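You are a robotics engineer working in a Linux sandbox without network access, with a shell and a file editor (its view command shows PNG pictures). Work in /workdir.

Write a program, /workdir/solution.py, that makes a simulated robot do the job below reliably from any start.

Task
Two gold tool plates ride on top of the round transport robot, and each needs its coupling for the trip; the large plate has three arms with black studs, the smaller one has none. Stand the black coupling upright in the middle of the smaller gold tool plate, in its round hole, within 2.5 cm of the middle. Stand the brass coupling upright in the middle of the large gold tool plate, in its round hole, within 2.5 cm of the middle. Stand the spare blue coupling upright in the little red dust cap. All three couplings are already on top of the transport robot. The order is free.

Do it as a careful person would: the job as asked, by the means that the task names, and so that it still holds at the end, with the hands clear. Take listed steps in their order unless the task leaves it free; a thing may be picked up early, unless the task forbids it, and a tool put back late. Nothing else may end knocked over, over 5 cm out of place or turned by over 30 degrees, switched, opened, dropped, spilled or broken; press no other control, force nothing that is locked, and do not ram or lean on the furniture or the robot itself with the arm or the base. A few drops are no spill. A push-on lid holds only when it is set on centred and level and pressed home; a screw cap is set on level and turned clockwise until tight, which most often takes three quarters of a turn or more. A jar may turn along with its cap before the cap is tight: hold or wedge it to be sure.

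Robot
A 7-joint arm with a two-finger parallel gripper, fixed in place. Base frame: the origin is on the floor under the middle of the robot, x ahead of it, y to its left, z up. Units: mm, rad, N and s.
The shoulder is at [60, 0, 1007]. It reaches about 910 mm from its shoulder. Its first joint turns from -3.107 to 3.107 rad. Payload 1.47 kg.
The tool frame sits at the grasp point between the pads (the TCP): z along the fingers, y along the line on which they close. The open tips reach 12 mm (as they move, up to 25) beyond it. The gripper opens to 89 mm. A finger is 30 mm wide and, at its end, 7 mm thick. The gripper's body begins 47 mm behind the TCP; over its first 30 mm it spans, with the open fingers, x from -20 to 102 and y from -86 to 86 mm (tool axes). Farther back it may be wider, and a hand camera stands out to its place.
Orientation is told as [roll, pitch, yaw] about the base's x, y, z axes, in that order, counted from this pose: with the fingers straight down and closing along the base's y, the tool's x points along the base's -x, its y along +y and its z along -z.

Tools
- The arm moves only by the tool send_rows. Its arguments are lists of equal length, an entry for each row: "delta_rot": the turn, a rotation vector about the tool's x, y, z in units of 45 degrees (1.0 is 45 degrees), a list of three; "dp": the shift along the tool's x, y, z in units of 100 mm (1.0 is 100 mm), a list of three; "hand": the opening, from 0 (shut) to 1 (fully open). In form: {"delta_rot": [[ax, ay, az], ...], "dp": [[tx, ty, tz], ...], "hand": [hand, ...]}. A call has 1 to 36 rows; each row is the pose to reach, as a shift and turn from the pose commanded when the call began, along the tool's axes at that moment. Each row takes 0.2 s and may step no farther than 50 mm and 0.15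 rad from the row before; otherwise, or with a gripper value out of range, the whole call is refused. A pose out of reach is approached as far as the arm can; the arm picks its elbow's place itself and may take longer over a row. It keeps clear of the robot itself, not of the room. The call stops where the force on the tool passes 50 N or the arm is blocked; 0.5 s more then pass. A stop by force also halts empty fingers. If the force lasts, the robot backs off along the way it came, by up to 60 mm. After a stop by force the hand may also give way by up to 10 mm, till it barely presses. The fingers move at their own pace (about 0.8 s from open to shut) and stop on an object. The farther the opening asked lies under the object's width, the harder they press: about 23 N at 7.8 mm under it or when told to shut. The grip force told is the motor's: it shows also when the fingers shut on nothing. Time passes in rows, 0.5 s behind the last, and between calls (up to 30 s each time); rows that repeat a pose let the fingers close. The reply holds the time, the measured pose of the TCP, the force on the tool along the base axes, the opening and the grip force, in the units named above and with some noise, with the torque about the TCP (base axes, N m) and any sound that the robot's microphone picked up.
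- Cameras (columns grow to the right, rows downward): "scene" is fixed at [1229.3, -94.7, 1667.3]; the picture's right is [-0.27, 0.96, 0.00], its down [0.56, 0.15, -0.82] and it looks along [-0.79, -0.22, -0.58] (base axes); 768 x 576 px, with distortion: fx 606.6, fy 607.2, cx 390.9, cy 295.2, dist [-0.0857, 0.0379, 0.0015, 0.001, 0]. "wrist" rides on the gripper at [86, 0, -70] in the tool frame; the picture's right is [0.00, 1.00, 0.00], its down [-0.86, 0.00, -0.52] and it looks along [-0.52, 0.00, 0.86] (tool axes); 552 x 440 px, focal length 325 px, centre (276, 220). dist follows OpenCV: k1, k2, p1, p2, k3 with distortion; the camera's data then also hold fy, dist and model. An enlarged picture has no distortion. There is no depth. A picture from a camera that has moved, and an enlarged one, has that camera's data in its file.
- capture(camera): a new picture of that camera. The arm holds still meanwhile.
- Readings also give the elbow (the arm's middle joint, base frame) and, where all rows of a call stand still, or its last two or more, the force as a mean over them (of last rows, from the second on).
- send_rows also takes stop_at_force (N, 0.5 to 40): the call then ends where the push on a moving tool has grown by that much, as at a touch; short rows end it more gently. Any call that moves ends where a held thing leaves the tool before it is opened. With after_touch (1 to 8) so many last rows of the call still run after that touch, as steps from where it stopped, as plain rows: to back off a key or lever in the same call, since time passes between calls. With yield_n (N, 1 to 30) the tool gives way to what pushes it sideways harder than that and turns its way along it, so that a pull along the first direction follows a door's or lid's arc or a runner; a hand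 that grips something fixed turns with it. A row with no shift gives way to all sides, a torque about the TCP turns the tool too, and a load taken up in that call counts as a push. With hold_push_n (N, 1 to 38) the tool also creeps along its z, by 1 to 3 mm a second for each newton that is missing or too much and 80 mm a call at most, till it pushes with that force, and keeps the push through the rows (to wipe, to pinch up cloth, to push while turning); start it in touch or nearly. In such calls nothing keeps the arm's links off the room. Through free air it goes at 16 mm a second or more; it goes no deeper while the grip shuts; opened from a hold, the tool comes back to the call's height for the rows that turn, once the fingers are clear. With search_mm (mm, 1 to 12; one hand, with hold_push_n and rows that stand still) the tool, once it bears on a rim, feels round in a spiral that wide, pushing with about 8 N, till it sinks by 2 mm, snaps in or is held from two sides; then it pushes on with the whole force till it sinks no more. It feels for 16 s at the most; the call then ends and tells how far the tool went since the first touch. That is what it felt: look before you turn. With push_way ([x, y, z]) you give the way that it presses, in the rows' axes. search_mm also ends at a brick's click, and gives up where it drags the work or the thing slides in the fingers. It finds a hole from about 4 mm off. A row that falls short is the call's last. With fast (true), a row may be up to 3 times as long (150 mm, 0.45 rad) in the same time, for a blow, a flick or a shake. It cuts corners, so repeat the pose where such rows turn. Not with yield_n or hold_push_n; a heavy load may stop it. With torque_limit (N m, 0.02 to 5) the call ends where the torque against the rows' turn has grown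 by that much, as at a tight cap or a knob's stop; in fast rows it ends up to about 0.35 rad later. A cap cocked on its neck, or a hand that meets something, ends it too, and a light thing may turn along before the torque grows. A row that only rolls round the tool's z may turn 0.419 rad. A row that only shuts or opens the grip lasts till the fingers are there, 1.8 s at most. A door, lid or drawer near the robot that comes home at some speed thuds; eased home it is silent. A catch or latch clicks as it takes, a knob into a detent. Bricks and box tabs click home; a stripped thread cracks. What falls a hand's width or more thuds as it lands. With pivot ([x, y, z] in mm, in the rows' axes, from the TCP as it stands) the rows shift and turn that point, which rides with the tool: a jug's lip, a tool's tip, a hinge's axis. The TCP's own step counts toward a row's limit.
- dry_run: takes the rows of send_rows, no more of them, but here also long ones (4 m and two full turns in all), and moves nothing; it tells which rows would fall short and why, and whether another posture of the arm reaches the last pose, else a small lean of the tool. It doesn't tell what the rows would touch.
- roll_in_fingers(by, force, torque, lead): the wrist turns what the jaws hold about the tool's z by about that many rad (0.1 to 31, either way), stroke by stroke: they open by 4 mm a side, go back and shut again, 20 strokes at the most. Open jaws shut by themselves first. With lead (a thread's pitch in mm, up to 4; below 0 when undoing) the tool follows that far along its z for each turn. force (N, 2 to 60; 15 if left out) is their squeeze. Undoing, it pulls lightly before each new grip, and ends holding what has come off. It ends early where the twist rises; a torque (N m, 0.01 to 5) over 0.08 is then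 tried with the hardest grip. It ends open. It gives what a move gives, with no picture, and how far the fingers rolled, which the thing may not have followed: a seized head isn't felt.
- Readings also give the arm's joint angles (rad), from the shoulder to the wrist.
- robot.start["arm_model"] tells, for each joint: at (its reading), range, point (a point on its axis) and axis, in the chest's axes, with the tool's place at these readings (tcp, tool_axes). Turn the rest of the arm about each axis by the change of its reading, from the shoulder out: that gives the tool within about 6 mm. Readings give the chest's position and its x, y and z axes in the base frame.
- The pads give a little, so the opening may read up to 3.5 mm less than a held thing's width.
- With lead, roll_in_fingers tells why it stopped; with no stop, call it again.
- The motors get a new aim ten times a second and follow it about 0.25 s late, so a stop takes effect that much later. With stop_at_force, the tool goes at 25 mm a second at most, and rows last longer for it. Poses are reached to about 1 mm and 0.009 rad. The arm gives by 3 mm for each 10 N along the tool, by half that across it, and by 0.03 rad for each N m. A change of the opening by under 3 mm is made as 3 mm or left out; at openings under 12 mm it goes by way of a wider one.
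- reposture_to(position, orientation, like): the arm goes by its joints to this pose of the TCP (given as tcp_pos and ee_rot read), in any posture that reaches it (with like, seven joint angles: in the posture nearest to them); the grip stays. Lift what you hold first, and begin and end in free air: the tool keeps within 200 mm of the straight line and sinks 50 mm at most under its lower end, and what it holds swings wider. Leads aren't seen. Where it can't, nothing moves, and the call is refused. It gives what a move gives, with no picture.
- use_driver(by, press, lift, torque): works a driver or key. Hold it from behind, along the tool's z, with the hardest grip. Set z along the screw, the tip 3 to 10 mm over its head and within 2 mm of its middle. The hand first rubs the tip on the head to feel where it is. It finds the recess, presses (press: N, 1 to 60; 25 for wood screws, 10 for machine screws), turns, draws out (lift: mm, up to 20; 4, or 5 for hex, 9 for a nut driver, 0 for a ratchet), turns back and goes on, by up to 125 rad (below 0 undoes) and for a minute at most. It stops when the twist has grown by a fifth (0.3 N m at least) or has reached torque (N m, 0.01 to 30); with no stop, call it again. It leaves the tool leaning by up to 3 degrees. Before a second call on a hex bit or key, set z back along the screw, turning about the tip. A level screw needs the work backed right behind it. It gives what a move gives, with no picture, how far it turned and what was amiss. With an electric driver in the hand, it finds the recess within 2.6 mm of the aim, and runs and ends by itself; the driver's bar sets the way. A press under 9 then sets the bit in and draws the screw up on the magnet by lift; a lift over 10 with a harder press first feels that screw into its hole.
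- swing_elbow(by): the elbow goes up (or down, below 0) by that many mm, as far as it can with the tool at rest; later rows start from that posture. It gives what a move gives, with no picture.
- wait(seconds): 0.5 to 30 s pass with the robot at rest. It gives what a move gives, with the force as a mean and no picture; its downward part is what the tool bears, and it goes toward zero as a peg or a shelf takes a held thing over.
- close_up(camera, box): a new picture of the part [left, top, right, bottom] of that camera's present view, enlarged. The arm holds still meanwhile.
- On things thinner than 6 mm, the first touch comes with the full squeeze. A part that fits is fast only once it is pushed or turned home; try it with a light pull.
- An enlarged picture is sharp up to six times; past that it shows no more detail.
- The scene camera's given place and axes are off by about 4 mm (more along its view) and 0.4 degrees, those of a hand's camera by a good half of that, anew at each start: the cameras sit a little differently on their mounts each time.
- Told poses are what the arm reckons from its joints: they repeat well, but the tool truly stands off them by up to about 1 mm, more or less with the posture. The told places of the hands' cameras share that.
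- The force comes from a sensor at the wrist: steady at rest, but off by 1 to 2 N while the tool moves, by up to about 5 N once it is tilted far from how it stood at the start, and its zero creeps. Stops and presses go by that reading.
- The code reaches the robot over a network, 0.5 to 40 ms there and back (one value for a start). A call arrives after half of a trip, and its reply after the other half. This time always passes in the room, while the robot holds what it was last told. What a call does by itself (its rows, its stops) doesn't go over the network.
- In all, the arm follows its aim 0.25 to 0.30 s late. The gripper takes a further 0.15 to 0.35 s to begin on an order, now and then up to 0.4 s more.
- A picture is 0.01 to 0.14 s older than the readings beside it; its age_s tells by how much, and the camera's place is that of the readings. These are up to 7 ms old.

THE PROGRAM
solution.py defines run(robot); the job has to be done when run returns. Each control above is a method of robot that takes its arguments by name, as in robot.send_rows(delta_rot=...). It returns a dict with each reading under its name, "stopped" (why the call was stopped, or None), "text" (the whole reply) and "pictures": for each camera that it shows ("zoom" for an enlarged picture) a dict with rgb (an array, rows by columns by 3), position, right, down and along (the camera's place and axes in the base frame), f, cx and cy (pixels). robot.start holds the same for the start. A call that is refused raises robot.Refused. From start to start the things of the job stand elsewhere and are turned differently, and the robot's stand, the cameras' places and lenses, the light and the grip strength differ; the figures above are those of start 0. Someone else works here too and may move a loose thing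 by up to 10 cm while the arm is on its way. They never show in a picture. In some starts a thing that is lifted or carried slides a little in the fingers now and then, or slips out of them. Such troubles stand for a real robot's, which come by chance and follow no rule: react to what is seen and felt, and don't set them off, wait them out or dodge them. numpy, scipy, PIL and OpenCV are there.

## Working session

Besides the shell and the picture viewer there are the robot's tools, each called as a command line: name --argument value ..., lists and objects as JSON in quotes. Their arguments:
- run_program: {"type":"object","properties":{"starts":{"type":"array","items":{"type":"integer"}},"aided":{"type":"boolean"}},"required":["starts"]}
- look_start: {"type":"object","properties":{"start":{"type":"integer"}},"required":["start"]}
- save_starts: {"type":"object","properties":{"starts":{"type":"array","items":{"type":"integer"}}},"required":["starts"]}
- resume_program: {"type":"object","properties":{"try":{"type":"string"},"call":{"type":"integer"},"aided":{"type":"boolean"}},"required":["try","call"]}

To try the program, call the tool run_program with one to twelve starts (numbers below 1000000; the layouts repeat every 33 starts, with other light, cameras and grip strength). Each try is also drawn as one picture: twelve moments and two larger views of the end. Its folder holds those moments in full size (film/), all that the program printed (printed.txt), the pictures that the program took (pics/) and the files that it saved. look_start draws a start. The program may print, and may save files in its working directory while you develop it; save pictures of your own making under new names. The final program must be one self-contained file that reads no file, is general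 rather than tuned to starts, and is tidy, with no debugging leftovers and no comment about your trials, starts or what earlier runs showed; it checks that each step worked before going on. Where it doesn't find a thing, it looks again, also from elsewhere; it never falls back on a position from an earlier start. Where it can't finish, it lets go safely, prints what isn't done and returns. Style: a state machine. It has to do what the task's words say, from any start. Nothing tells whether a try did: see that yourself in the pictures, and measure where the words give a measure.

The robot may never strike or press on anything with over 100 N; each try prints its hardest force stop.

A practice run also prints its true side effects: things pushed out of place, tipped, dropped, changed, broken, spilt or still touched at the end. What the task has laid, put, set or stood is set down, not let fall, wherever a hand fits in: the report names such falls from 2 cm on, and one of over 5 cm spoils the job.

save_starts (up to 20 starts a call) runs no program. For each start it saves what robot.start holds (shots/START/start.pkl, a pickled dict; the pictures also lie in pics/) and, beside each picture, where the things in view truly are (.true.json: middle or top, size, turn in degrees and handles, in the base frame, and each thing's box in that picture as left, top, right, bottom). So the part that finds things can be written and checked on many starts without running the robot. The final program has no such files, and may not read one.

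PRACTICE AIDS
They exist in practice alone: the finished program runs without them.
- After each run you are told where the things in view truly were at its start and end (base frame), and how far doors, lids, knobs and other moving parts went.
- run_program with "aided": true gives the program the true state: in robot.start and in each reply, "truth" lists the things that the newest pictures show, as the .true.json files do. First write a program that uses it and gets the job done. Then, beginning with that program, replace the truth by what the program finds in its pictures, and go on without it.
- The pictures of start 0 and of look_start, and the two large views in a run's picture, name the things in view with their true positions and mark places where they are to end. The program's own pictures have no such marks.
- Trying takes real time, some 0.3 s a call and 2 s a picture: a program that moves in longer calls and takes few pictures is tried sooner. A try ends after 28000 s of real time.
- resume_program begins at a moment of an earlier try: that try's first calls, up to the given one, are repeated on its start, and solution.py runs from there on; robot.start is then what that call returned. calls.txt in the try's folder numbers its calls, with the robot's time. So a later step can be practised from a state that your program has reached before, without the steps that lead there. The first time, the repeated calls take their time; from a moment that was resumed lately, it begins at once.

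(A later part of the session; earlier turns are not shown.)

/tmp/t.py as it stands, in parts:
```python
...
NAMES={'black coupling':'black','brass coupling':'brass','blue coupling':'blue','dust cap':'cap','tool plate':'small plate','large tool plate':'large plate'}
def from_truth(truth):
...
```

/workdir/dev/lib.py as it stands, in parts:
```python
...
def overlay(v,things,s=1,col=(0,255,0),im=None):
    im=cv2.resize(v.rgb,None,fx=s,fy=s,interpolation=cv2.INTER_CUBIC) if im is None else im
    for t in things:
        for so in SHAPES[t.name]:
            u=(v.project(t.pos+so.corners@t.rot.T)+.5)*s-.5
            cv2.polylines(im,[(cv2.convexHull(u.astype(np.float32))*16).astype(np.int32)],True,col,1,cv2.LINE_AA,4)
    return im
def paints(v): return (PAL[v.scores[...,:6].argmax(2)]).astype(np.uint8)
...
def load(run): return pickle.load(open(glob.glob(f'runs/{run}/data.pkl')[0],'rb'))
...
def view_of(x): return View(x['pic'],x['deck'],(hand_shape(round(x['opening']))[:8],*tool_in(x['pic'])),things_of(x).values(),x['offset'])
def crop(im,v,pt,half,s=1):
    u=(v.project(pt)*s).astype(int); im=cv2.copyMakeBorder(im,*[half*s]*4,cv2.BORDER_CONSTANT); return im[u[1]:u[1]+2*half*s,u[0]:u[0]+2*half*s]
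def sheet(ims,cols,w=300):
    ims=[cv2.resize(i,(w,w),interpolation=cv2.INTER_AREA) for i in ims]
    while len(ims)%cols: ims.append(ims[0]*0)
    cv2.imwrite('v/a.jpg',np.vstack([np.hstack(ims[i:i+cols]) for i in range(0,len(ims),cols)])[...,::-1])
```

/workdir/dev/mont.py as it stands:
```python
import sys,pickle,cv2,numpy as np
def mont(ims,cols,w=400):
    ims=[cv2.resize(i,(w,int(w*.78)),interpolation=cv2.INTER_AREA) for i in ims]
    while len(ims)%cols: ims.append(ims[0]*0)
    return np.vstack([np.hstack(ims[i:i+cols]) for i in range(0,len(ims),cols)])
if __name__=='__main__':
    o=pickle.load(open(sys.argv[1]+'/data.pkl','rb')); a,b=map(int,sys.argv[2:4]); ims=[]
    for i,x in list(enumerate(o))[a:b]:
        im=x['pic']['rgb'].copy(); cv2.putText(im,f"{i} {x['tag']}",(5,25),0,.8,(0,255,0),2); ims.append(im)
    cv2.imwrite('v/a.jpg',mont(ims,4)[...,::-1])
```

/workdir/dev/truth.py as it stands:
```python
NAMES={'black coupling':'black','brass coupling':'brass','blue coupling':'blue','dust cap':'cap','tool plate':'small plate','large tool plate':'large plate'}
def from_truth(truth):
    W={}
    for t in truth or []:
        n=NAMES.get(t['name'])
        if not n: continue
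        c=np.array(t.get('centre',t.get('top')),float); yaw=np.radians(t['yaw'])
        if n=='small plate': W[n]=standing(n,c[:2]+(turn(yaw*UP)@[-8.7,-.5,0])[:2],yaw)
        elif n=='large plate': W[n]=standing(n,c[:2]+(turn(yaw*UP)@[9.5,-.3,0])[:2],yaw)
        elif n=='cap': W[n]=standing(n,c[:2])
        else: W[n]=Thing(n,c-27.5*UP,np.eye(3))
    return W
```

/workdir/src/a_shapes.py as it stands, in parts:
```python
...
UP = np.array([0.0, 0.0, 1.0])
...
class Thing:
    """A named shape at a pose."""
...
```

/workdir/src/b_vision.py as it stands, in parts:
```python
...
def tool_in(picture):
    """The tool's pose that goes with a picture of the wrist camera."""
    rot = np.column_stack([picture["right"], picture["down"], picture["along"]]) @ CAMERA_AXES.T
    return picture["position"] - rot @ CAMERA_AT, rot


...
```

```bash
cd /workdir; cat src/e_job.py; cat dev/harness.py; cat build.sh last.sh
```

```text
# ---------------------------------------------------------------- the job

MOST_LOOKS, MOST_SEARCHES = 30, 12       # per thing, before it is given up
TOUCH = 4.0                              # N at which a move among the things stops


class Job:
    """The state machine: each state is a method that returns the next state."""

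    def __init__(self, robot):
        self.robot = robot
        self.arm = Arm(robot)
        self.eyes = Eyes(robot, self.arm)
        self.things = self.eyes.things
        self.queue = list(JOBS)          # couplings still to deal with; the first is in work
        self.set_down = set()            # couplings that the hand has let go of in their seats
        self.done = set()                # of these, the ones seen standing there
        self.unchecked = set()           # done before the hand last handled another one
        self.parked = set()              # stood on a free spot for a new grasp
        self.count = Counter()
        self.hold = self.pick = self.place = None

    @property
    def name(self):
        return self.queue[0]

    @property
    def goal(self):
        return self.things.get(JOBS[self.name])

    def tally(self, event, name=None):
        self.count[event, name] += 1
        return self.count[event, name]

    # ---- finding things

    def begin(self):
        self.eyes.survey(self.robot.start["pictures"]["scene"])
        self.arm.unwind()
        for angle in (0.0, -1.2, 1.0):
            if self.eyes.deck is None:
                self.arm.travel(around(angle, 330, 1300), tool_axes(angle, 0.3))
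                self.eyes.survey()
        if self.eyes.deck is None:
            return self.report
        self.stand_back()
        self.arm.straighten(OVERVIEW_TILT)
        self.eyes.calibrate()
        return self.choose

    def choose(self):
        """Make sure that everything has been seen from nearby, then take up the next coupling."""
        for name in SHAPES:
            if name not in self.things and self.count["searched", name] < MOST_SEARCHES:
                return self.search
            if name in self.things and name not in self.eyes.seen_close and self.tally("visited", name) < 4:
                self.arm.travel(*lookout(self.things[name].middle))
                if name not in self.look():
                    self.eyes.forget(name)
                return self.choose
        if not self.queue:
            self.queue, self.unchecked = sorted(self.unchecked), set()
        if not self.queue:
            return self.finish
        if self.name in self.things and self.goal and self.tally("inspected", self.name) <= MOST_LOOKS:
            return self.inspect
        self.done.discard(self.queue.pop(0))
        return self.choose

    def search(self):
        """Look for what is missing with both cameras, each time from another place."""
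        missing = [name for name in SHAPES if name not in self.things]
        self.eyes.survey()
        places = [(0, 0), (0, 190), (-190, 0), (0, -190), (190, 0), (150, 180), (150, -180), (-150, 180), (-150, -180)]
        for farther, aside in places:
            if all(name in self.things for name in missing):
                break
            deck = self.eyes.deck
            pos, rot = lookout(around(bearing(deck), radius(deck) + farther, DECK), aside)
            self.arm.travel(pos + 40 * UP, rot)
            self.look()
            if any(name not in self.things for name in missing):
                self.eyes.survey()
        for name in missing:
            self.count["searched", name] += 1 if name in self.things else MOST_SEARCHES // 2
        return self.choose

    def inspect(self):
        """See from two sides or more how the coupling rests."""
        name, expected = self.name, self.things[self.name].middle
        self.arm.opening = FULL_OPENING
        side = 1 if bearing(self.arm.pos) > bearing(expected) else -1
        views, thing = [], None
        for aside in side * np.array([90, -90, 0]):
            self.arm.travel(*lookout(expected, aside))
            views.append(self.eyes.wrist_view())
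            self.eyes.update(views[-1], skip=self.set_down | {name})
            if len(views) > 1:
                others = self.eyes.others(name)
                thing = coupling_pose(name, [Backdrop(view, others) for view in views], others)
            if thing:
                break
        self.done.discard(name)
        if not thing:
            self.eyes.forget(name)
            return self.choose
        self.things[name] = thing
        self.eyes.seen_close.add(name)
        if np.linalg.norm((thing.middle - expected)[:2]) > 50:
            return self.choose
        if name in self.set_down and is_seated(thing, self.goal):
            self.done.add(self.queue.pop(0))
            return self.choose
        self.set_down.discard(name)
        return self.plan

    def plan(self):
        thing, others = self.things[self.name], self.eyes.others(self.name)
        spots = free_spots(self.eyes.deck, others, thing.pos)
        move = self.name in self.parked and thing.lean < 0.15 and best_move(thing, self.goal, [], others)
        move = move or best_move(thing, self.goal, spots, others)
        cramped = not move or move[1].cost > 15
        if cramped and len(self.queue) > 1 and self.tally("put off", self.name) < 3:
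            self.queue.append(self.queue.pop(0))
            return self.choose
        if not move:
            if self.tally("no grasp", self.name) > 2:
                self.queue.pop(0)
            return self.choose
        self.hold, self.pick, self.place = move
        return self.approach

    # ---- moving a coupling

    def approach(self):
        """Come down on the coupling in stages, as long as it is seen to stay where it was."""
        name, arm = self.name, self.arm
        planned, pos, rot = self.things[name], self.pick.pos, self.pick.rot
        arm.opening = pick_opening(self.hold)
        if not arm.travel(pos + HOVER * UP, rot):
            return self.choose
        for height in (HOVER / 2, 0.0):
            if name not in self.look() or not is_near(self.things[name], planned):
                return self.choose
            pos = pos + self.things[name].middle - self.hold.carried_to(pos, rot).middle
            if crowding(pos, rot, arm.opening, self.eyes.others(name)) > self.pick.cost + 12:
                return self.choose
            if not arm.shift(pos + height * UP, rot, stop_at_force=TOUCH):
                if arm.pos[2] > pos[2] + 4:
                    return self.choose
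                arm.shift(arm.pos + 2.5 * UP)
        backdrop = Backdrop(self.eyes.wrist_view(), self.eyes.others(name))
        return self.grasp if is_near(fit_level(self.things[name], [backdrop]), planned) and (
            backdrop.match(self.things[name]) > LEAST_MATCH) else self.choose

    def grasp(self):
        arm = self.arm
        self.unchecked |= self.done
        arm.grip(0)
        if not arm.holds or (arm.gap > 40) != is_endwise(self.hold):
            arm.grip(pick_opening(self.hold))
            return self.choose
        hold = self.things[self.name].seen_from(arm.pos, arm.rot)
        arm.load = replace(self.hold, pos=self.hold.pos + (hold.middle - self.hold.middle) * [1, 0, 1])
        self.count["missed", None] = 0
        arm.shift(arm.pos + HOVER * UP, step=20.0)
        return self.carry

    def carry(self):
        """Bring the coupling to where the camera sees both it and the place, and aim anew."""
        arm, place = self.arm, self.place
        if arm.holds:
            arm.travel(place.pos + HOVER * UP - standoff(place), place.rot)
        if not arm.holds:
            return self.lost
        goal = self.goal
        seen = self.look()
        if place.kind == "seat" and goal.name not in seen:
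            self.eyes.forget(goal.name)
            self.eyes.survey()
        elif self.aim():
            return self.lower
        return self.replan

    def replan(self):
        """Choose another way to put the coupling down; after misses, a free spot for a new grasp."""
        misses = self.tally("missed")
        others = self.eyes.others(self.name)
        spots = free_spots(self.eyes.deck, others, self.arm.pos)
        self.place = best_place(self.arm.load, self.goal if misses < 4 else None, spots, others)
        return self.carry if self.place and misses < 8 else self.give_up

    def lower(self):
        """Go down till the coupling is felt to stand."""
        arm = self.arm
        arrived = (arm.shift(*arm.aloft(self.place.pos, self.place.rot))
                   and arm.shift(self.place.pos + 28 * UP, stop_at_force=TOUCH))
        if arrived and arm.holds:
            self.look()
            if self.aim() and arm.shift(self.place.pos + 28 * UP, self.place.rot, stop_at_force=TOUCH):
                arm.shift(self.place.pos - 14 * UP, step=3.0, stop_at_force=3.0)
                if arm.holds and arm.reading["stopped"] and arm.pos[2] < self.place.pos[2] + 8:
                    return self.release
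        return self.replan if arm.holds else self.lost

    def release(self):
        arm, name = self.arm, self.name
        self.things[name] = arm.load.carried_to(arm.pos, arm.rot)
        opening, arm.load = free_opening(arm.load), None
        arm.grip(opening)
        arm.rise()
        if self.place.kind == "seat":
            self.set_down.add(name)
        self.parked = {name} if self.place.kind == "stand" else set()
        return self.choose

    def lost(self):
        """The coupling has left the fingers: get clear and find it again."""
        self.arm.load, self.parked = None, set()
        self.arm.rise()
        self.arm.grip(FULL_OPENING)
        self.eyes.forget(self.name)
        self.look()
        return self.choose

    # ---- ending

    def give_up(self):
        """Set what is held down on the nearest free spot."""
        arm = self.arm
        others = self.eyes.others(self.name)
        spots = free_spots(self.eyes.deck, others, arm.pos)
        self.place = best_place(arm.load, None, spots, others) or Stop("lay", self.pick.pos, self.pick.rot, 0.0)
        arm.travel(self.place.pos, self.place.rot)
        arm.shift(np.r_[arm.pos[:2], self.place.pos[2] - 14], step=3.0, stop_at_force=3.0)
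        return self.release if arm.holds else self.lost

    def finish(self):
        self.arm.opening = FULL_OPENING
        self.stand_back()
        return self.report

    def report(self):
        for name, goal in JOBS.items():
            if name not in self.done:
                print(f"Not done: the {name} coupling does not stand in the {goal}.")
        if len(self.done) == len(JOBS):
            print("All three couplings stand in their places.")

    # ---- helpers of the states

    def stand_back(self):
        angle = bearing(self.eyes.deck)
        self.arm.travel(around(angle, 470, 1275), tool_axes(angle, OVERVIEW_TILT))

    def look(self):
        """Take a wrist picture and refit what it shows, a held coupling too; returns the names seen."""
        arm, skip = self.arm, set(self.set_down)
        if arm.load:
            self.things[self.name] = arm.load.carried_to(arm.pos, arm.rot)
            skip.add(self.name)
        view = self.eyes.wrist_view()
        seen = self.eyes.update(view, skip)
        if arm.load and not is_endwise(arm.load):
            backdrop = Backdrop(view, self.eyes.others(self.name))
            self.things[self.name] = fit_held(self.things[self.name], backdrop, arm.rot[:, 1])
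            arm.load = self.things[self.name].seen_from(arm.pos, arm.rot)
        return seen

    def aim(self):
        """Adjust the place to what was just seen; False if it no longer serves."""
        place, load = self.place, self.arm.load
        if place.kind == "seat":
            rot = tool_axes(np.arctan2(place.rot[0, 1], -place.rot[1, 1]), hold_tilt(load))
            pos = self.goal.pos + SEAT[self.goal.name] * UP - rot @ load.pos
            if np.linalg.norm(pos - place.pos) > 20:
                return False
            self.place = place = replace(place, pos=pos, rot=rot)
        return crowding(place.pos + 2 * UP, place.rot, free_opening(load), self.eyes.others(self.name)) < np.inf


def run(robot):
    job = Job(robot)
    state, refusals = job.begin, 0
    while state:
        try:
            state = state()
        except robot.Refused as refusal:
            print(f"A call was refused: {refusal}")
            refusals += 1
            if refusals > 3 or job.eyes.deck is None:
                state = job.report
            else:
                state = job.give_up if job.arm.load else job.choose


import pickle,time,traceback
class Spy:
    def __init__(s,robot):
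        s.r=robot; s.start=robot.start; s.Refused=robot.Refused; s.raw={}; s.shots=[]; s.job=None; s.state=''; s.note(robot.start); s.log=open('log.txt','w')
    def note(s,r):
        for t in r.get('truth') or []:
            if t['name'] in NAMES and 'centre' in t: s.raw[NAMES[t['name']]]=t
    def __getattr__(s,k):
        f=getattr(s.r,k)
        def g(**a):
            r=f(**a); s.note(r)
            if k=='capture':
                j=s.job; T=lambda t:(t.name,t.pos,t.rot)
                s.shots.append(dict(tag=s.state,cam=a['camera'],pic=r['pictures'][a['camera']],truth=r.get('truth'),opening=j.arm.gap,pos=j.arm.pos,rot=j.arm.rot,name=j.queue[0] if j.queue else None,
                   things=[T(t) for t in j.things.values()],deck=j.eyes.deck,offset=j.eyes.offset,load=j.arm.load and T(j.arm.load)))
            if r.get('stopped'): s.p('      stop:',r['stopped'][:70],np.round(r['tcp_pos']),r['contact_force'],'gap',r['opening'])
            if r.get('elbow') and r['elbow'][2]<1130: s.p('      LOW ELBOW',r['elbow'],r['joint angles'])
            return r
        return g
    def p(s,*a): print(*a,file=s.log,flush=True)
    def err(s,n):
        j=s.job; t=j.things.get(n); r=s.raw.get(n)
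        if t is None or r is None: return f'{n}:-'
        if n in JOBS:
            e=t.middle-np.array(r['centre'])-[0,0,.5]
            return f"{n}@{t.middle.round().astype(int)} e{e.round(1)} lean {np.degrees(t.lean):.0f}/{r['tilt']}"+(f" az {np.degrees(np.arctan2(t.axis[1],t.axis[0])):.0f}" if t.lean>.2 else '')
        return f"{n} e{(t.pos-from_truth([r])[n].pos)[:2].round(1)}"
def drive(spy,job,state):
    while state:
        spy.state=n=state.__name__; name=job.queue[0] if job.queue else None; t=time.process_time(); k=len(spy.shots)
        state=state(); nx=state and state.__name__
        if n=='choose' and k==len(spy.shots): continue
        s=f"{job.arm.reading['time_s']:.0f}s #{len(spy.shots)-1} {n}>{nx} cpu{time.process_time()-t:.0f} "
        if n=='begin': s+=f"off {job.eyes.offset.round(1)} "+' '.join(spy.err(k) for k in SHAPES if k not in JOBS)
        elif n=='plan' and nx=='approach':
            s+=f"{'END' if is_endwise(job.hold) else ''}t{np.degrees(hold_tilt(job.hold)):.0f} pick {job.pick.cost:.0f} {np.degrees(stance(job.pick.pos,job.pick.rot)[3:]).round()} {job.place.kind} {job.place.cost:.0f} {np.degrees(stance(job.place.pos,job.place.rot)[3:]).round()}"
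        elif name:
            s+=spy.err(name)
            if n in('carry','lower'): s+=' '+spy.err(JOBS[name])
            if n=='grasp': s+=f' gap {job.arm.gap}'
            if n=='lower': s+=f' touch {job.arm.pos[2]-job.place.pos[2]:.1f}'
        spy.p(s)
def run(robot):
    spy=Spy(robot); job=spy.job=Job(spy)
    try:
        if 'prepare' in globals(): drive(spy,job,prepare(spy,job))
        else: drive(spy,job,job.begin)
    except Exception: spy.p(traceback.format_exc()); print('CRASH')
    if spy.raw:
        spy.capture(camera='scene'); W=from_truth(spy.raw.values())
        res=[(n,round(float(np.linalg.norm((W[n].pos-W[g].pos)[:2])),1),spy.raw[n]['centre'][2],spy.raw[n]['tilt']) for n,g in JOBS.items()]
        spy.p('RESULT',res)
    pickle.dump(spy.shots,open('data.pkl','wb'))
#!/bin/bash
# ./build.sh final | dev [extra file]
if [ "$1" = final ]; then cat src/*.py > solution.py; else cat src/*.py dev/truth.py dev/harness.py $2 > solution.py; fi
python -c "import ast;ast.parse(open('solution.py').read())"
#!/bin/bash
n=$(ls runs | tail -1 | cut -c1-3)
for d in runs/${n}_*; do echo "== $d"; grep -E "${1:-.}" $d/log.txt; done
```

```bash
cd /workdir; cat dev/lib.py; cat dev/truth.py; ls runs; head -c 2500 runs/012_start12/log.txt
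```

```text
import pickle,glob,time,sys,json
for f in sorted(glob.glob('src/*.py')): exec(open(f).read())
exec(open('dev/truth.py').read())
sys.path.insert(0,'dev')
from mont import mont
np.set_printoptions(precision=2,suppress=True,linewidth=200)
PAL=np.array([[128,128,128],[220,200,60],[255,120,0],[0,0,0],[0,0,255],[255,0,0]],np.float32)
def toolpose(p):
    R=np.column_stack([p['right'],p['down'],p['along']])@CAMERA_AXES.T
    return p['position']-R@CAMERA_AT,R
def overlay(v,things,s=1,col=(0,255,0),im=None):
    im=cv2.resize(v.rgb,None,fx=s,fy=s,interpolation=cv2.INTER_CUBIC) if im is None else im
    for t in things:
        for so in SHAPES[t.name]:
            u=(v.project(t.pos+so.corners@t.rot.T)+.5)*s-.5
            cv2.polylines(im,[(cv2.convexHull(u.astype(np.float32))*16).astype(np.int32)],True,col,1,cv2.LINE_AA,4)
    return im
def paints(v): return (PAL[v.scores[...,:6].argmax(2)]).astype(np.uint8)
def startof(s): return pickle.load(open(f'shots/{s}/start.pkl','rb'))
def truth_of(s):
    f=glob.glob(f'shots/{s}/**/*scene*.true.json',recursive=True)[0]; j=json.load(open(f)); return j if isinstance(j,list) else j.get('things',j)
def load(run): return pickle.load(open(glob.glob(f'runs/{run}/data.pkl')[0],'rb'))
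def things_of(x): return {n:Thing(n,p,r) for n,p,r in x['things']}
def view_of(x): return View(x['pic'],x['deck'],(hand_shape(round(x['opening']))[:8],*tool_in(x['pic'])),things_of(x).values(),x['offset'])
def crop(im,v,pt,half,s=1):
    u=(v.project(pt)*s).astype(int); im=cv2.copyMakeBorder(im,*[half*s]*4,cv2.BORDER_CONSTANT); return im[u[1]:u[1]+2*half*s,u[0]:u[0]+2*half*s]
def sheet(ims,cols,w=300):
    ims=[cv2.resize(i,(w,w),interpolation=cv2.INTER_AREA) for i in ims]
    while len(ims)%cols: ims.append(ims[0]*0)
    cv2.imwrite('v/a.jpg',np.vstack([np.hstack(ims[i:i+cols]) for i in range(0,len(ims),cols)])[...,::-1])
NAMES={'black coupling':'black','brass coupling':'brass','blue coupling':'blue','dust cap':'cap','tool plate':'small plate','large tool plate':'large plate'}
def from_truth(truth):
    W={}
    for t in truth or []:
        n=NAMES.get(t['name'])
        if not n: continue
        c=np.array(t.get('centre',t.get('top')),float); yaw=np.radians(t['yaw'])
        if n=='small plate': W[n]=standing(n,c[:2]+(turn(yaw*UP)@[-8.7,-.5,0])[:2],yaw)
        elif n=='large plate': W[n]=standing(n,c[:2]+(turn(yaw*UP)@[9.5,-.3,0])[:2],yaw)
        elif n=='cap': W[n]=standing(n,c[:2])
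        else: W[n]=Thing(n,c-27.5*UP,np.eye(3))
    return W
003_start0
004_start0
005_start0
006_start1
006_start13
006_start21
006_start29
006_start5
006_start7
007_start1
007_start12
007_start13
007_start16
007_start19
007_start2
007_start26
007_start29
007_start31
007_start5
007_start8
007_start9
008_start1
008_start16
008_start2
008_start31
008_start8
008_start9
011_start0
012_start1
012_start12
10s #0 begin>choose cpu3 off [-0.   1.4 -0.7] large plate e[-0.1  1.4] small plate e[-1.2 -0.5] cap e[ 0.6 -0. ]
14s #2 inspect>plan cpu2 black@[ 537 -247 1068] e[-0.2 -0.3  0. ] lean 0/0
14s #2 plan>approach cpu1 t30 pick 1 [ -0. -30.  -0.] seat 3 [-15. -26. -30.]
25s #5 approach>grasp cpu1 black@[ 537 -247 1068] e[ 0.1 -0.5  0. ] lean 0/0
28s #5 grasp>carry cpu0 black@[ 537 -247 1068] e[  1.1   0.5 -80. ] lean 0/0 gap 29.1
30s #6 carry>lower cpu0 black@[ 678 -203 1154] e[-0.1  0.3 -1.2] lean 1/0 small plate e[-0.7 -0.3]
      stop: stopped in row 14: the force on the tool changed by as much as was ask [ 690. -232. 1105.] [0.1, -0.5, 0.2] gap 29.1
38s #7 lower>release cpu0 black@[ 690 -233 1102] e[-2.3  1.7 26. ] lean 2/1 small plate e[-0.8 -0.7] touch -0.3
41s #7 release>choose cpu0 black@[ 691 -235 1075] e[-1.3  0.2 -0.8] lean 0/0
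46s #9 inspect>choose cpu2 black@[ 692 -236 1075] e[ 0.  -0.6 -0.5] lean 0/0
53s #11 inspect>plan cpu2 brass@[ 390 -192 1068] e[-0.3 -0.9  0. ] lean 0/0
53s #11 plan>approach cpu1 t35 pick 1 [ -0. -35.  -0.] seat 2 [  3. -35.   5.]
62s #14 approach>grasp cpu1 brass@[ 390 -192 1068] e[ 0.  -0.9  0. ] lean 0/0
65s #14 grasp>carry cpu0 brass@[ 390 -192 1068] e[  0.   -0.9 -81. ] lean 0/0 gap 29.4
68s #15 carry>lower cpu1 brass@[ 532 -458 1154] e[-0.2  0.3 -0.3] lean 3/0 large plate e[-0.6  0.3]
      stop: stopped in row 13: the force on the tool changed by as much as was ask [ 574. -490. 1106.] [0.2, -0.4, 0.3] gap 29.4
77s #16 lower>release cpu0 brass@[ 574 -491 1103] e[-3.6  2.6 26.2] lean 1/4 large plate e[-0.6 -0.3] touch -0.3
80s #16 release>choose cpu0 brass@[ 575 -492 1075] e[-3.6  3.  -0.8] lean 0/0
84s #18 inspect>plan cpu3 brass@[ 577 -482 1114] e[-2.4 12.9 38.9] lean 134/0 az -76
84s #18 plan>choose cpu0 brass@[ 577 -482 1114] e[-2.4 12.9 38.9] lean 134/0 az -76
93s #20 inspect>plan cpu3 blue@[ 630 -115 1068] e[-0.1 -0.4  0. ] lean 0/0
93s #20 plan>approach cpu0 t10 pick 0 [ -0. -10.   0.] seat 0 [ -0. -10.  -0.]
102s #23 approach>grasp cpu1 blue@[ 629 -115 1068] e[-0.7 -0.3  0. ] lean 0/0
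106s #23 grasp>carry cpu0 blue@[ 629 -115 1068] e[ -0.7   0.7 -80. ] lean 0/1 gap 29.4
110s #24 carry>lower cpu0 blue@[ 359 -359 1152] e[-1.3  1.1 -2.6] lean 1/1 cap e[-0.1 -0.3]
      stop: stopped in row 14: the force on the tool changed by as much as was ask [ 391. -397. 1100.] [0.2, -0.3, 0.8] gap 29.4
118s #25 lower>release cpu0 blue@[ 389 -396 1102] e[-1.2  1.3 28.1] lean 0/1 cap e[-0.  -0.4] touch -1.0
121s #25 release>choose
```

```bash
cd /workdir; cat > dev/t_slide.py <<'E'
exec(open('dev/lib.py').read())
for run in sys.argv[1:]:
    D=load(run); last=None
    for i,x in enumerate(D):
        if x['cam']!='wrist': continue
        tr={NAMES.get(t['name']):t for t in x['truth'] or []}
        n=x['name']
        if n not in tr: continue
        pos,rot=tool_in(x['pic'])
        loc=rot.T@(np.array(tr[n]['centre'])-pos)
        if x['tag']=='approach': last=(i,loc,tr[n]['tilt'])
        if x['load']:
            tl=np.degrees(np.arccos(-rot[2,2]))
            print(run,i,x['tag'],n,'grasp#',last[0],'d_tool',(loc-last[1]).round(1),'d_world',(rot@(loc-last[1])).round(1),'tilt',tr[n]['tilt'],'was',last[2],'tooltilt %.0f'%tl,'gap',x['opening'])
E
python dev/t_slide.py 012_start12 012_start1 | head -90; cat runs/008_start1/printed.txt | head -30
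```

```text
012_start12 6 carry black grasp# 5 d_tool [ 0.5  1.1 -0.1] d_world [-0.6 -1.   0.3] tilt 0 was 0 tooltilt 30 gap 29.1
012_start12 7 lower black grasp# 5 d_tool [0.2 1.6 0. ] d_world [-1.1 -1.1  0.1] tilt 0 was 0 tooltilt 30 gap 29.1
012_start12 15 carry brass grasp# 14 d_tool [-0.4  1.4  0.1] d_world [-1.1 -0.9 -0.3] tilt 0 was 0 tooltilt 35 gap 29.4
012_start12 16 lower brass grasp# 14 d_tool [ 0.6  0.9 -0.5] d_world [-0.4 -0.9  0.8] tilt 3 was 0 tooltilt 38 gap 29.4
012_start12 24 carry blue grasp# 23 d_tool [-0.4  1.2 -0.7] d_world [-1.2 -0.4  0.7] tilt 1 was 0 tooltilt 10 gap 29.4
012_start12 25 lower blue grasp# 23 d_tool [-0.3  1.3 -0.9] d_world [-1.3 -0.5  0.8] tilt 1 was 0 tooltilt 9 gap 29.4
012_start1 13 carry black grasp# 12 d_tool [-0.1 -1.  -0.9] d_world [-1.3  0.1  0.5] tilt 1 was 0 tooltilt 50 gap 29.3
012_start1 14 lower black grasp# 12 d_tool [ 0.2 -1.1 -1.1] d_world [-1.2  0.2  0.9] tilt 1 was 0 tooltilt 50 gap 29.3
012_start1 22 carry brass grasp# 21 d_tool [-0.4 -1.  -0.5] d_world [-1.1  0.3  0.2] tilt 1 was 0 tooltilt 35 gap 30.0
012_start1 23 lower brass grasp# 21 d_tool [ 0.3 -0.8 -0.4] d_world [-0.6  0.6  0.5] tilt 4 was 0 tooltilt 39 gap 30.0
012_start1 32 carry blue grasp# 31 d_tool [ 0.5 -0.3 -0.5] d_world [0.2 0.5 0.6] tilt 0 was 0 tooltilt 10 gap 29.3
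012_start1 33 lower blue grasp# 31 d_tool [-0.1 -0.1 -0.3] d_world [-0.2  0.   0.3] tilt 1 was 0 tooltilt 9 gap 29.3
012_start1 57 carry blue grasp# 56 d_tool [-0.2  1.6  0.9] d_world [ 1.1 -1.3 -0.7] tilt 2 was 85 tooltilt 55 gap 30.0
012_start1 58 lower blue grasp# 56 d_tool [1.  1.5 0.4] d_world [ 1.4 -1.2  0.5] tilt 1 was 85 tooltilt 53 gap 30.0
012_start1 59 carry blue grasp# 56 d_tool [1.  2.1 0.5] d_world [ 1.7 -1.6  0.5] tilt 1 was 85 tooltilt 52 gap 30.0
012_start1 60 lower blue grasp# 56 d_tool [0.5 1.4 0.3] d_world [ 1.  -1.1  0.3] tilt 1 was 85 tooltilt 52 gap 30.0
012_start1 61 carry blue grasp# 56 d_tool [0.1 1.8 0.5] d_world [ 1.  -1.5 -0.2] tilt 1 was 85 tooltilt 52 gap 30.0
012_start1 62 lower blue grasp# 56 d_tool [0.6 2.2 0.1] d_world [ 1.2 -1.9  0.4] tilt 1 was 85 tooltilt 52 gap 30.0
012_start1 63 carry blue grasp# 56 d_tool [ 0.4  1.8 -0.1] d_world [ 0.8 -1.7  0.4] tilt 1 was 85 tooltilt 52 gap 30.0
012_start1 64 lower blue grasp# 56 d_tool [-0.3  1.4  0. ] d_world [ 0.3 -1.4 -0.2] tilt 1 was 85 tooltilt 53 gap 30.0
012_start1 65 carry blue grasp# 56 d_tool [-0.5  2.2  0.1] d_world [ 0.9 -2.  -0.5] tilt 0 was 85 tooltilt 52 gap 29.6
012_start1 66 lower blue grasp# 56 d_tool [-0.6  2.4  0. ] d_world [ 0.9 -2.2 -0.5] tilt 0 was 85 tooltilt 52 gap 29.6
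012_start1 72 carry blue grasp# 71 d_tool [-0.4 -0.5 -0.4] d_world [-0.6  0.4  0.4] tilt 1 was 0 tooltilt 10 gap 29.6
012_start1 73 lower blue grasp# 71 d_tool [-0.2 -1.2 -0.4] d_world [-0.7  1.   0.4] tilt 1 was 0 tooltilt 9 gap 29.6
012_start1 74 carry blue grasp# 71 d_tool [ 0.2 -0.4 -0.4] d_world [-0.1  0.5  0.4] tilt 1 was 0 tooltilt 9 gap 29.6
012_start1 75 lower blue grasp# 71 d_tool [ 0.  -0.2  0. ] d_world [-0.   0.2 -0. ] tilt 1 was 0 tooltilt 9 gap 29.6
012_start1 76 carry blue grasp# 71 d_tool [ 0.6 -0.9 -0.5] d_world [0.1 1.  0.5] tilt 1 was 0 tooltilt 9 gap 29.6
012_start1 77 lower blue grasp# 71 d_tool [ 0.4 -0.3  0. ] d_world [0.3 0.4 0. ] tilt 1 was 0 tooltilt 9 gap 29.6
012_start1 78 carry blue grasp# 71 d_tool [-0.4 -1.  -0.2] d_world [-0.7  0.8  0.2] tilt 1 was 0 tooltilt 9 gap 29.6
012_start1 79 lower blue grasp# 71 d_tool [ 0.1 -1.3 -0.6] d_world [-0.4  1.3  0.6] tilt 1 was 0 tooltilt 9 gap 29.6
012_start1 80 carry blue grasp# 71 d_tool [-0.  -0.1 -0.1] d_world [-0.1  0.1  0.1] tilt 0 was 0 tooltilt 9 gap 29.6
012_start1 81 lower blue grasp# 71 d_tool [-0.  -0.7 -0.9] d_world [-0.5  0.5  0.9] tilt 0 was 0 tooltilt 9 gap 29.6
012_start1 93 carry blue grasp# 92 d_tool [-0.9 -0.4  0.3] d_world [-0.9 -0.1 -0.3] tilt 88 was 85 tooltilt nan gap 55.1
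012_start1 94 lower blue grasp# 92 d_tool [-1.1 -0.4 -0. ] d_world [-1.1 -0.2  0. ] tilt 89 was 85 tooltilt nan gap 55.1
012_start1 112 carry blue grasp# 111 d_tool [-0.2 -1.1  1.3] d_world [-0.7  0.8 -1.3] tilt 90 was 85 tooltilt 0 gap 54.7
012_start1 113 lower blue grasp# 111 d_tool [-0.8 -0.6  1.7] d_world [-1.   0.1 -1.7] tilt 90 was 85 tooltilt 0 gap 54.7
012_start1 119 carry blue grasp# 118 d_tool [-1.3  2.3 -0.4] d_world [-0.3 -2.5 -0.7] tilt 4 was 85 tooltilt 50 gap 29.6
012_start1 120 lower blue grasp# 118 d_tool [-1.4  1.8  0.4] d_world [ 0.1 -1.9 -1.3] tilt 3 was 85 tooltilt 49 gap 29.6
012_start1 121 carry blue grasp# 118 d_tool [-1.6  1.8  0.1] d_world [-0.3 -2.  -1.3] tilt 2 was 85 tooltilt 48 gap 29.6
012_start1 122 lower blue grasp# 118 d_tool [-1.   1.8 -0.7] d_world [-0.5 -2.1 -0.3] tilt 2 was 85 tooltilt 48 gap 29.6
012_start1 123 carry blue grasp# 118 d_tool [-0.9  2.3 -0.5] d_world [-0.1 -2.5 -0.4] tilt 1 was 85 tooltilt 48 gap 29.6
012_start1 124 lower blue grasp# 118 d_tool [-0.9  1.6 -0.1] d_world [-0.1 -1.7 -0.6] tilt 1 was 85 tooltilt 47 gap 29.6
012_start1 125 carry blue grasp# 118 d_tool [-0.6  2.2 -0.4] d_world [ 0.1 -2.3 -0.2] tilt 2 was 85 tooltilt 48 gap 29.6
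012_start1 126 lower blue grasp# 118 d_tool [-1.7  2.1 -0.6] d_world [-0.7 -2.6 -0.8] tilt 1 was 85 tooltilt 47 gap 29.6
012_start1 127 carry blue grasp# 118 d_tool [-1.7  2.3 -0.2] d_world [ 0.1 -2.6 -1.1] tilt 0 was 85 tooltilt 46 gap 29.6
012_start1 128 lower blue grasp# 118 d_tool [-1.4  1.9 -0.1] d_world [ 0.1 -2.1 -1. ] tilt 0 was 85 tooltilt 46 gap 29.6
012_start1 140 carry blue grasp# 139 d_tool [ 0.7 -0.8  0.2] d_world [ 0.4  1.  -0.1] tilt 0 was 0 tooltilt 10 gap 28.9
012_start1 141 lower blue grasp# 139 d_tool [-0.1  0.  -0. ] d_world [-0.1 -0.1  0. ] tilt 1 was 0 tooltilt 9 gap 28.9
012_start1 142 carry blue grasp# 139 d_tool [ 0.6 -0.5  0.1] d_world [ 0.4  0.7 -0. ] tilt 1 was 0 tooltilt 9 gap 28.9
012_start1 143 lower blue grasp# 139 d_tool [ 0.3 -0.4  0.2] d_world [ 0.2  0.5 -0.1] tilt 1 was 0 tooltilt 9 gap 28.9
012_start1 144 carry blue grasp# 139 d_tool [-0.1 -0.5  1.5] d_world [-0.   0.6 -1.5] tilt 1 was 0 tooltilt 9 gap 28.9
012_start1 145 lower blue grasp# 139 d_tool [ 0.3 -0.4  2.2] d_world [ 0.4  0.6 -2.1] tilt 1 was 0 tooltilt 8 gap 28.9
012_start1 146 carry blue grasp# 139 d_tool [ 0.2 -0.3  1.8] d_world [ 0.2  0.5 -1.7] tilt 2 was 0 tooltilt 8 gap 28.9
012_start1 147 lower blue grasp# 139 d_tool [ 0.4 -0.8  1.6] d_world [ 0.   1.  -1.5] tilt 2 was 0 tooltilt 7 gap 28.9
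012_start1 153 carry blue grasp# 152 d_tool [ 0.1 -1.3 -0.2] d_world [-0.4  1.3  0.3] tilt 1 was 0 tooltilt 10 gap 28.9
012_start1 154 lower blue grasp# 152 d_tool [ 0.2 -1.7 -0.2] d_world [-0.4  1.7  0.2] tilt 0 was 0 tooltilt 10 gap 28.9
012_start1 155 carry blue grasp# 152 d_tool [ 1.2 -1.9  1. ] d_world [ 0.6  2.3 -0.8] tilt 0 was 0 tooltilt 10 gap 28.9
012_start1 156 lower blue grasp# 152 d_tool [ 1.2 -1.1  1.2] d_world [ 0.9  1.5 -1. ] tilt 1 was 0 tooltilt 9 gap 28.9
012_start1 157 carry blue grasp# 152 d_tool [ 1.2 -1.   1.4] d_world [ 1.   1.4 -1.2] tilt 0 was 0 tooltilt 10 gap 28.9
012_start1 158 lower blue grasp# 152 d_tool [ 1.5 -1.2  0.8] d_world [ 1.1  1.7 -0.5] tilt 1 was 0 tooltilt 9 gap 28.9
012_start1 159 carry blue grasp# 152 d_tool [ 1.6 -1.2  1.6] d_world [ 1.3  1.8 -1.4] tilt 3 was 0 tooltilt 9 gap 28.9
012_start1 160 lower blue grasp# 152 d_tool [ 1.2 -1.6  1.7] d_world [ 0.7  2.  -1.6] tilt 1 was 0 tooltilt 5 gap 28.9
012_start1 161 carry blue grasp# 152 d_tool [ 1.2 -1.1  1.9] d_world [ 0.5  1.6 -1.8] tilt 1 was 0 tooltilt 5 gap 28.9
012_start1 162 lower blue grasp# 152 d_tool [ 1.2 -1.6  1.8] d_world [ 0.3  2.  -1.7] tilt 1 was 0 tooltilt 4 gap 28.9
012_start1 168 carry blue grasp# 167 d_tool [ 0.1  0.  -0.6] d_world [-0.  -0.   0.7] tilt 0 was 0 tooltilt 10 gap 28.9
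012_start1 169 lower blue grasp# 167 d_tool [-0.1  0.3 -0.1] d_world [ 0.  -0.3  0.1] tilt 1 was 0 tooltilt 9 gap 28.9
012_start1 170 carry blue grasp# 167 d_tool [ 0.5 -0.2  0.3] d_world [ 0.4  0.4 -0.2] tilt 0 was 0 tooltilt 10 gap 28.9
012_start1 171 lower blue grasp# 167 d_tool [ 0.8 -0.3 -0.6] d_world [0.5 0.5 0.7] tilt 1 was 0 tooltilt 9 gap 28.9
012_start1 172 carry blue grasp# 167 d_tool [ 0.7 -0.2 -0.3] d_world [0.6 0.4 0.4] tilt 0 was 0 tooltilt 9 gap 28.9
012_start1 173 lower blue grasp# 167 d_tool [ 0.6  0.2 -0.3] d_world [ 0.6 -0.1  0.4] tilt 1 was 0 tooltilt 9 gap 28.9
012_start1 174 carry blue grasp# 167 d_tool [ 0.2 -0.1 -0.1] d_world [0.2 0.1 0.1] tilt 0 was 0 tooltilt 9 gap 28.9
012_start1 175 lower blue grasp# 167 d_tool [ 0.3  0.2 -0.3] d_world [ 0.4 -0.1  0.3] tilt 1 was 0 tooltilt 9 gap 28.9
012_start1 176 carry blue grasp# 167 d_tool [ 0.4 -0.1 -0.4] d_world [0.3 0.3 0.4] tilt 1 was 0 tooltilt 9 gap 28.9
012_start1 177 lower blue grasp# 167 d_tool [ 0.7 -0.3 -0.4] d_world [0.4 0.5 0.5] tilt 1 was 0 tooltilt 9 gap 28.9
012_start1 189 carry blue grasp# 188 d_tool [0.3 2.7 0.7] d_world [ 1.6 -2.3 -0.1] tilt 2 was 85 tooltilt 55 gap 30.0
012_start1 190 lower blue grasp# 188 d_tool [0.4 2.1 0.6] d_world [ 1.4 -1.7 -0.1] tilt 1 was 85 tooltilt 54 gap 30.0
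012_start1 191 carry blue grasp# 188 d_tool [-0.2  1.8  0.9] d_world [ 1.2 -1.5 -0.7] tilt 1 was 85 tooltilt 52 gap 30.0
012_start1 192 lower blue grasp# 188 d_tool [0.3 1.8 0.5] d_world [ 1.2 -1.5 -0. ] tilt 0 was 85 tooltilt 53 gap 30.0
012_start1 193 carry blue grasp# 188 d_tool [0.3 2.2 0.5] d_world [ 1.3 -1.8 -0.1] tilt 1 was 85 tooltilt 52 gap 30.0
012_start1 194 lower blue grasp# 188 d_tool [0.5 2.3 1.2] d_world [ 1.9 -1.7 -0.4] tilt 1 was 85 tooltilt 52 gap 30.0
012_start1 195 carry blue grasp# 188 d_tool [0.4 2.2 0.5] d_world [ 1.3 -1.8  0. ] tilt 1 was 85 tooltilt 52 gap 30.0
012_start1 196 lower blue grasp# 188 d_tool [0.5 2.2 1. ] d_world [ 1.8 -1.7 -0.2] tilt 0 was 85 tooltilt 52 gap 30.0
012_start1 197 carry blue grasp# 188 d_tool [0.2 1.7 0.7] d_world [ 1.  -1.6 -0.2] tilt 1 was 85 tooltilt 52 gap 30.0
012_start1 198 lower blue grasp# 188 d_tool [0.4 2.1 1.4] d_world [ 1.7 -1.8 -0.5] tilt 1 was 85 tooltilt 52 gap 30.0
012_start1 204 carry blue grasp# 203 d_tool [ 0.6 -0.2 -0.8] d_world [0.4 0.4 0.9] tilt 0 was 0 tooltilt 10 gap 30.0
012_start1 205 lower blue grasp# 203 d_tool [-0.  -1.1 -0.4] d_world [-0.4  1.   0.4] tilt 1 was 0 tooltilt 9 gap 30.0
012_start1 206 carry blue grasp# 203 d_tool [ 0.2 -0.4 -0.1] d_world [0.  0.4 0.2] tilt 0 was 0 tooltilt 9 gap 29.6
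012_start1 207 lower blue grasp# 203 d_tool [ 0.7 -0.5 -0. ] d_world [0.4 0.7 0.1] tilt 1 was 0 tooltilt 9 gap 29.6
012_start1 208 carry blue grasp# 203 d_tool [ 0.4 -0.4 -0.5] d_world [0.2 0.5 0.6] tilt 1 was 0 tooltilt 8 gap 29.6
012_start1 209 lower blue grasp# 203 d_tool [0.1 0.1 0.2] d_world [ 0.1 -0.1 -0.1] tilt 1 was 0 tooltilt 9 gap 29.6/workdir/dev/t_slide.py:13: RuntimeWarning: invalid value encountered in arccos
  tl=np.degrees(np.arccos(-rot[2,2]))
Exception ignored on flushing sys.stdout:
BrokenPipeError: [Errno 32] Broken pipe
```

```bash
cd /workdir; cat > dev/t2.py <<'E'
exec(open('dev/lib.py').read())
ims=[]
for run,idx in (('012_start12',[5,14,23,7,16,25]),('012_start1',[12,21,58])):
    D=load(run)
    for i in idx:
        x=D[i]; v=view_of(x); n=x['name']; t=from_truth(x['truth'])[n]
        t=Thing(n,t.pos+[0,0,.5],t.rot)
        s=4
        im=overlay(v,[t],s)
        ims.append(crop(im,v,t.middle+8*UP,85,s))
sheet(ims,3,560)
E
python dev/t2.py
```

```text
(no output)
```

View /workdir/v/a.jpg

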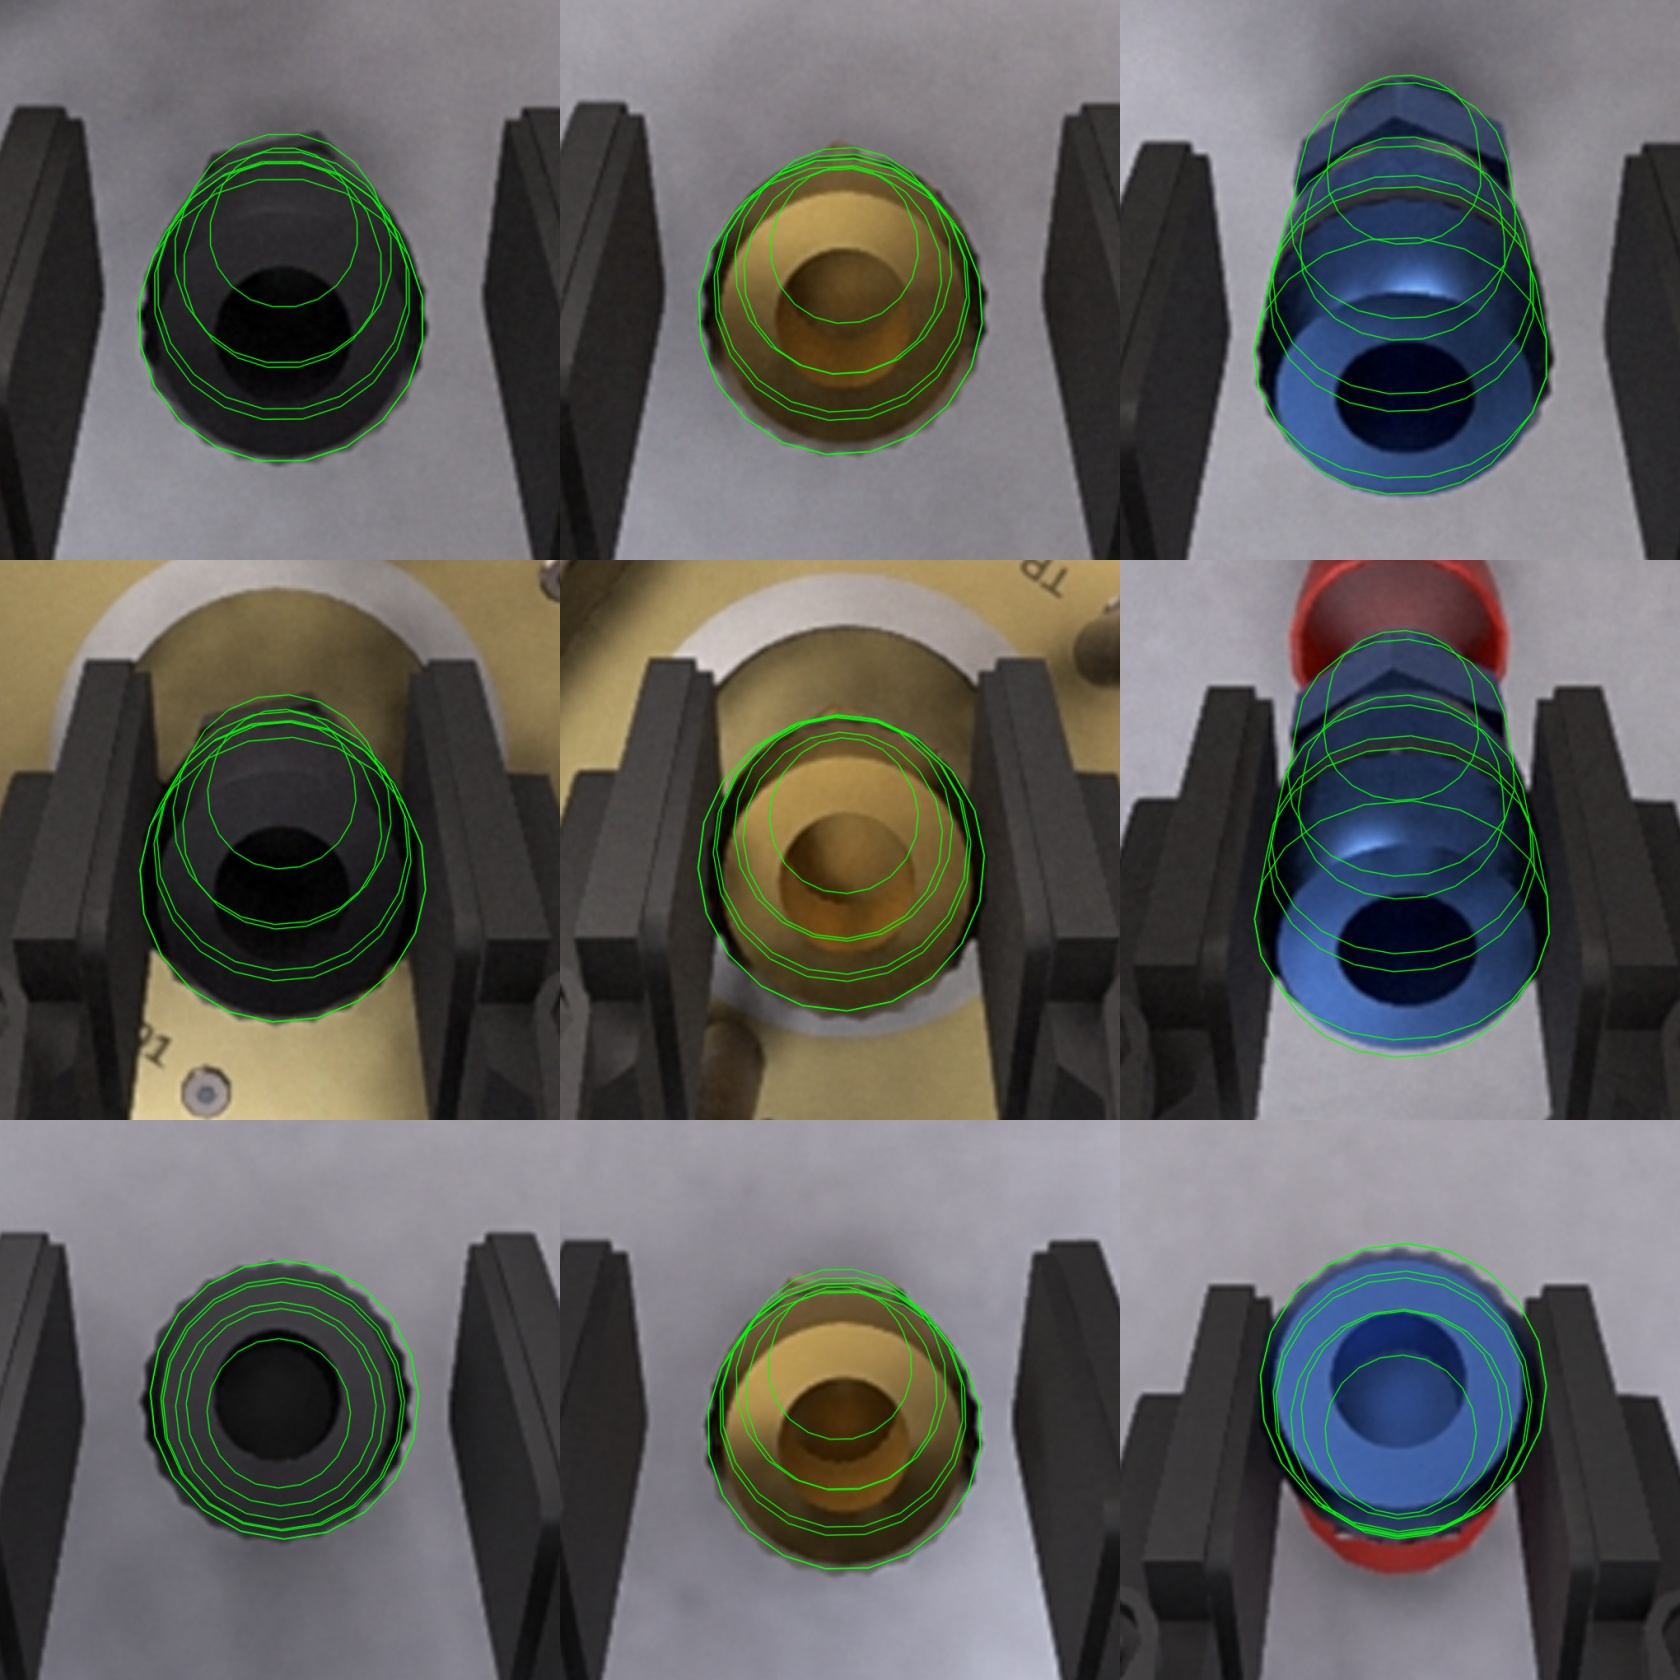

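```bash
cd /workdir; cat > dev/t2.py <<'E'
exec(open('dev/lib.py').read())
ims=[]
for run,idx in (('012_start12',[17,18]),('012_start1',[24,25])):
    D=load(run)
    for i in idx:
        x=D[i]; v=view_of(x); n=x['name']; t=from_truth(x['truth'])[n]
        s=4
        ims.append(crop(cv2.resize(v.rgb,None,fx=s,fy=s,interpolation=cv2.INTER_CUBIC),v,t.middle+8*UP,85,s))
        ims.append(crop(cv2.resize(paints(v),None,fx=s,fy=s,interpolation=cv2.INTER_NEAREST),v,t.middle+8*UP,85,s))
sheet(ims,4,420)
E
python dev/t2.py
```

```text
(no output)
```

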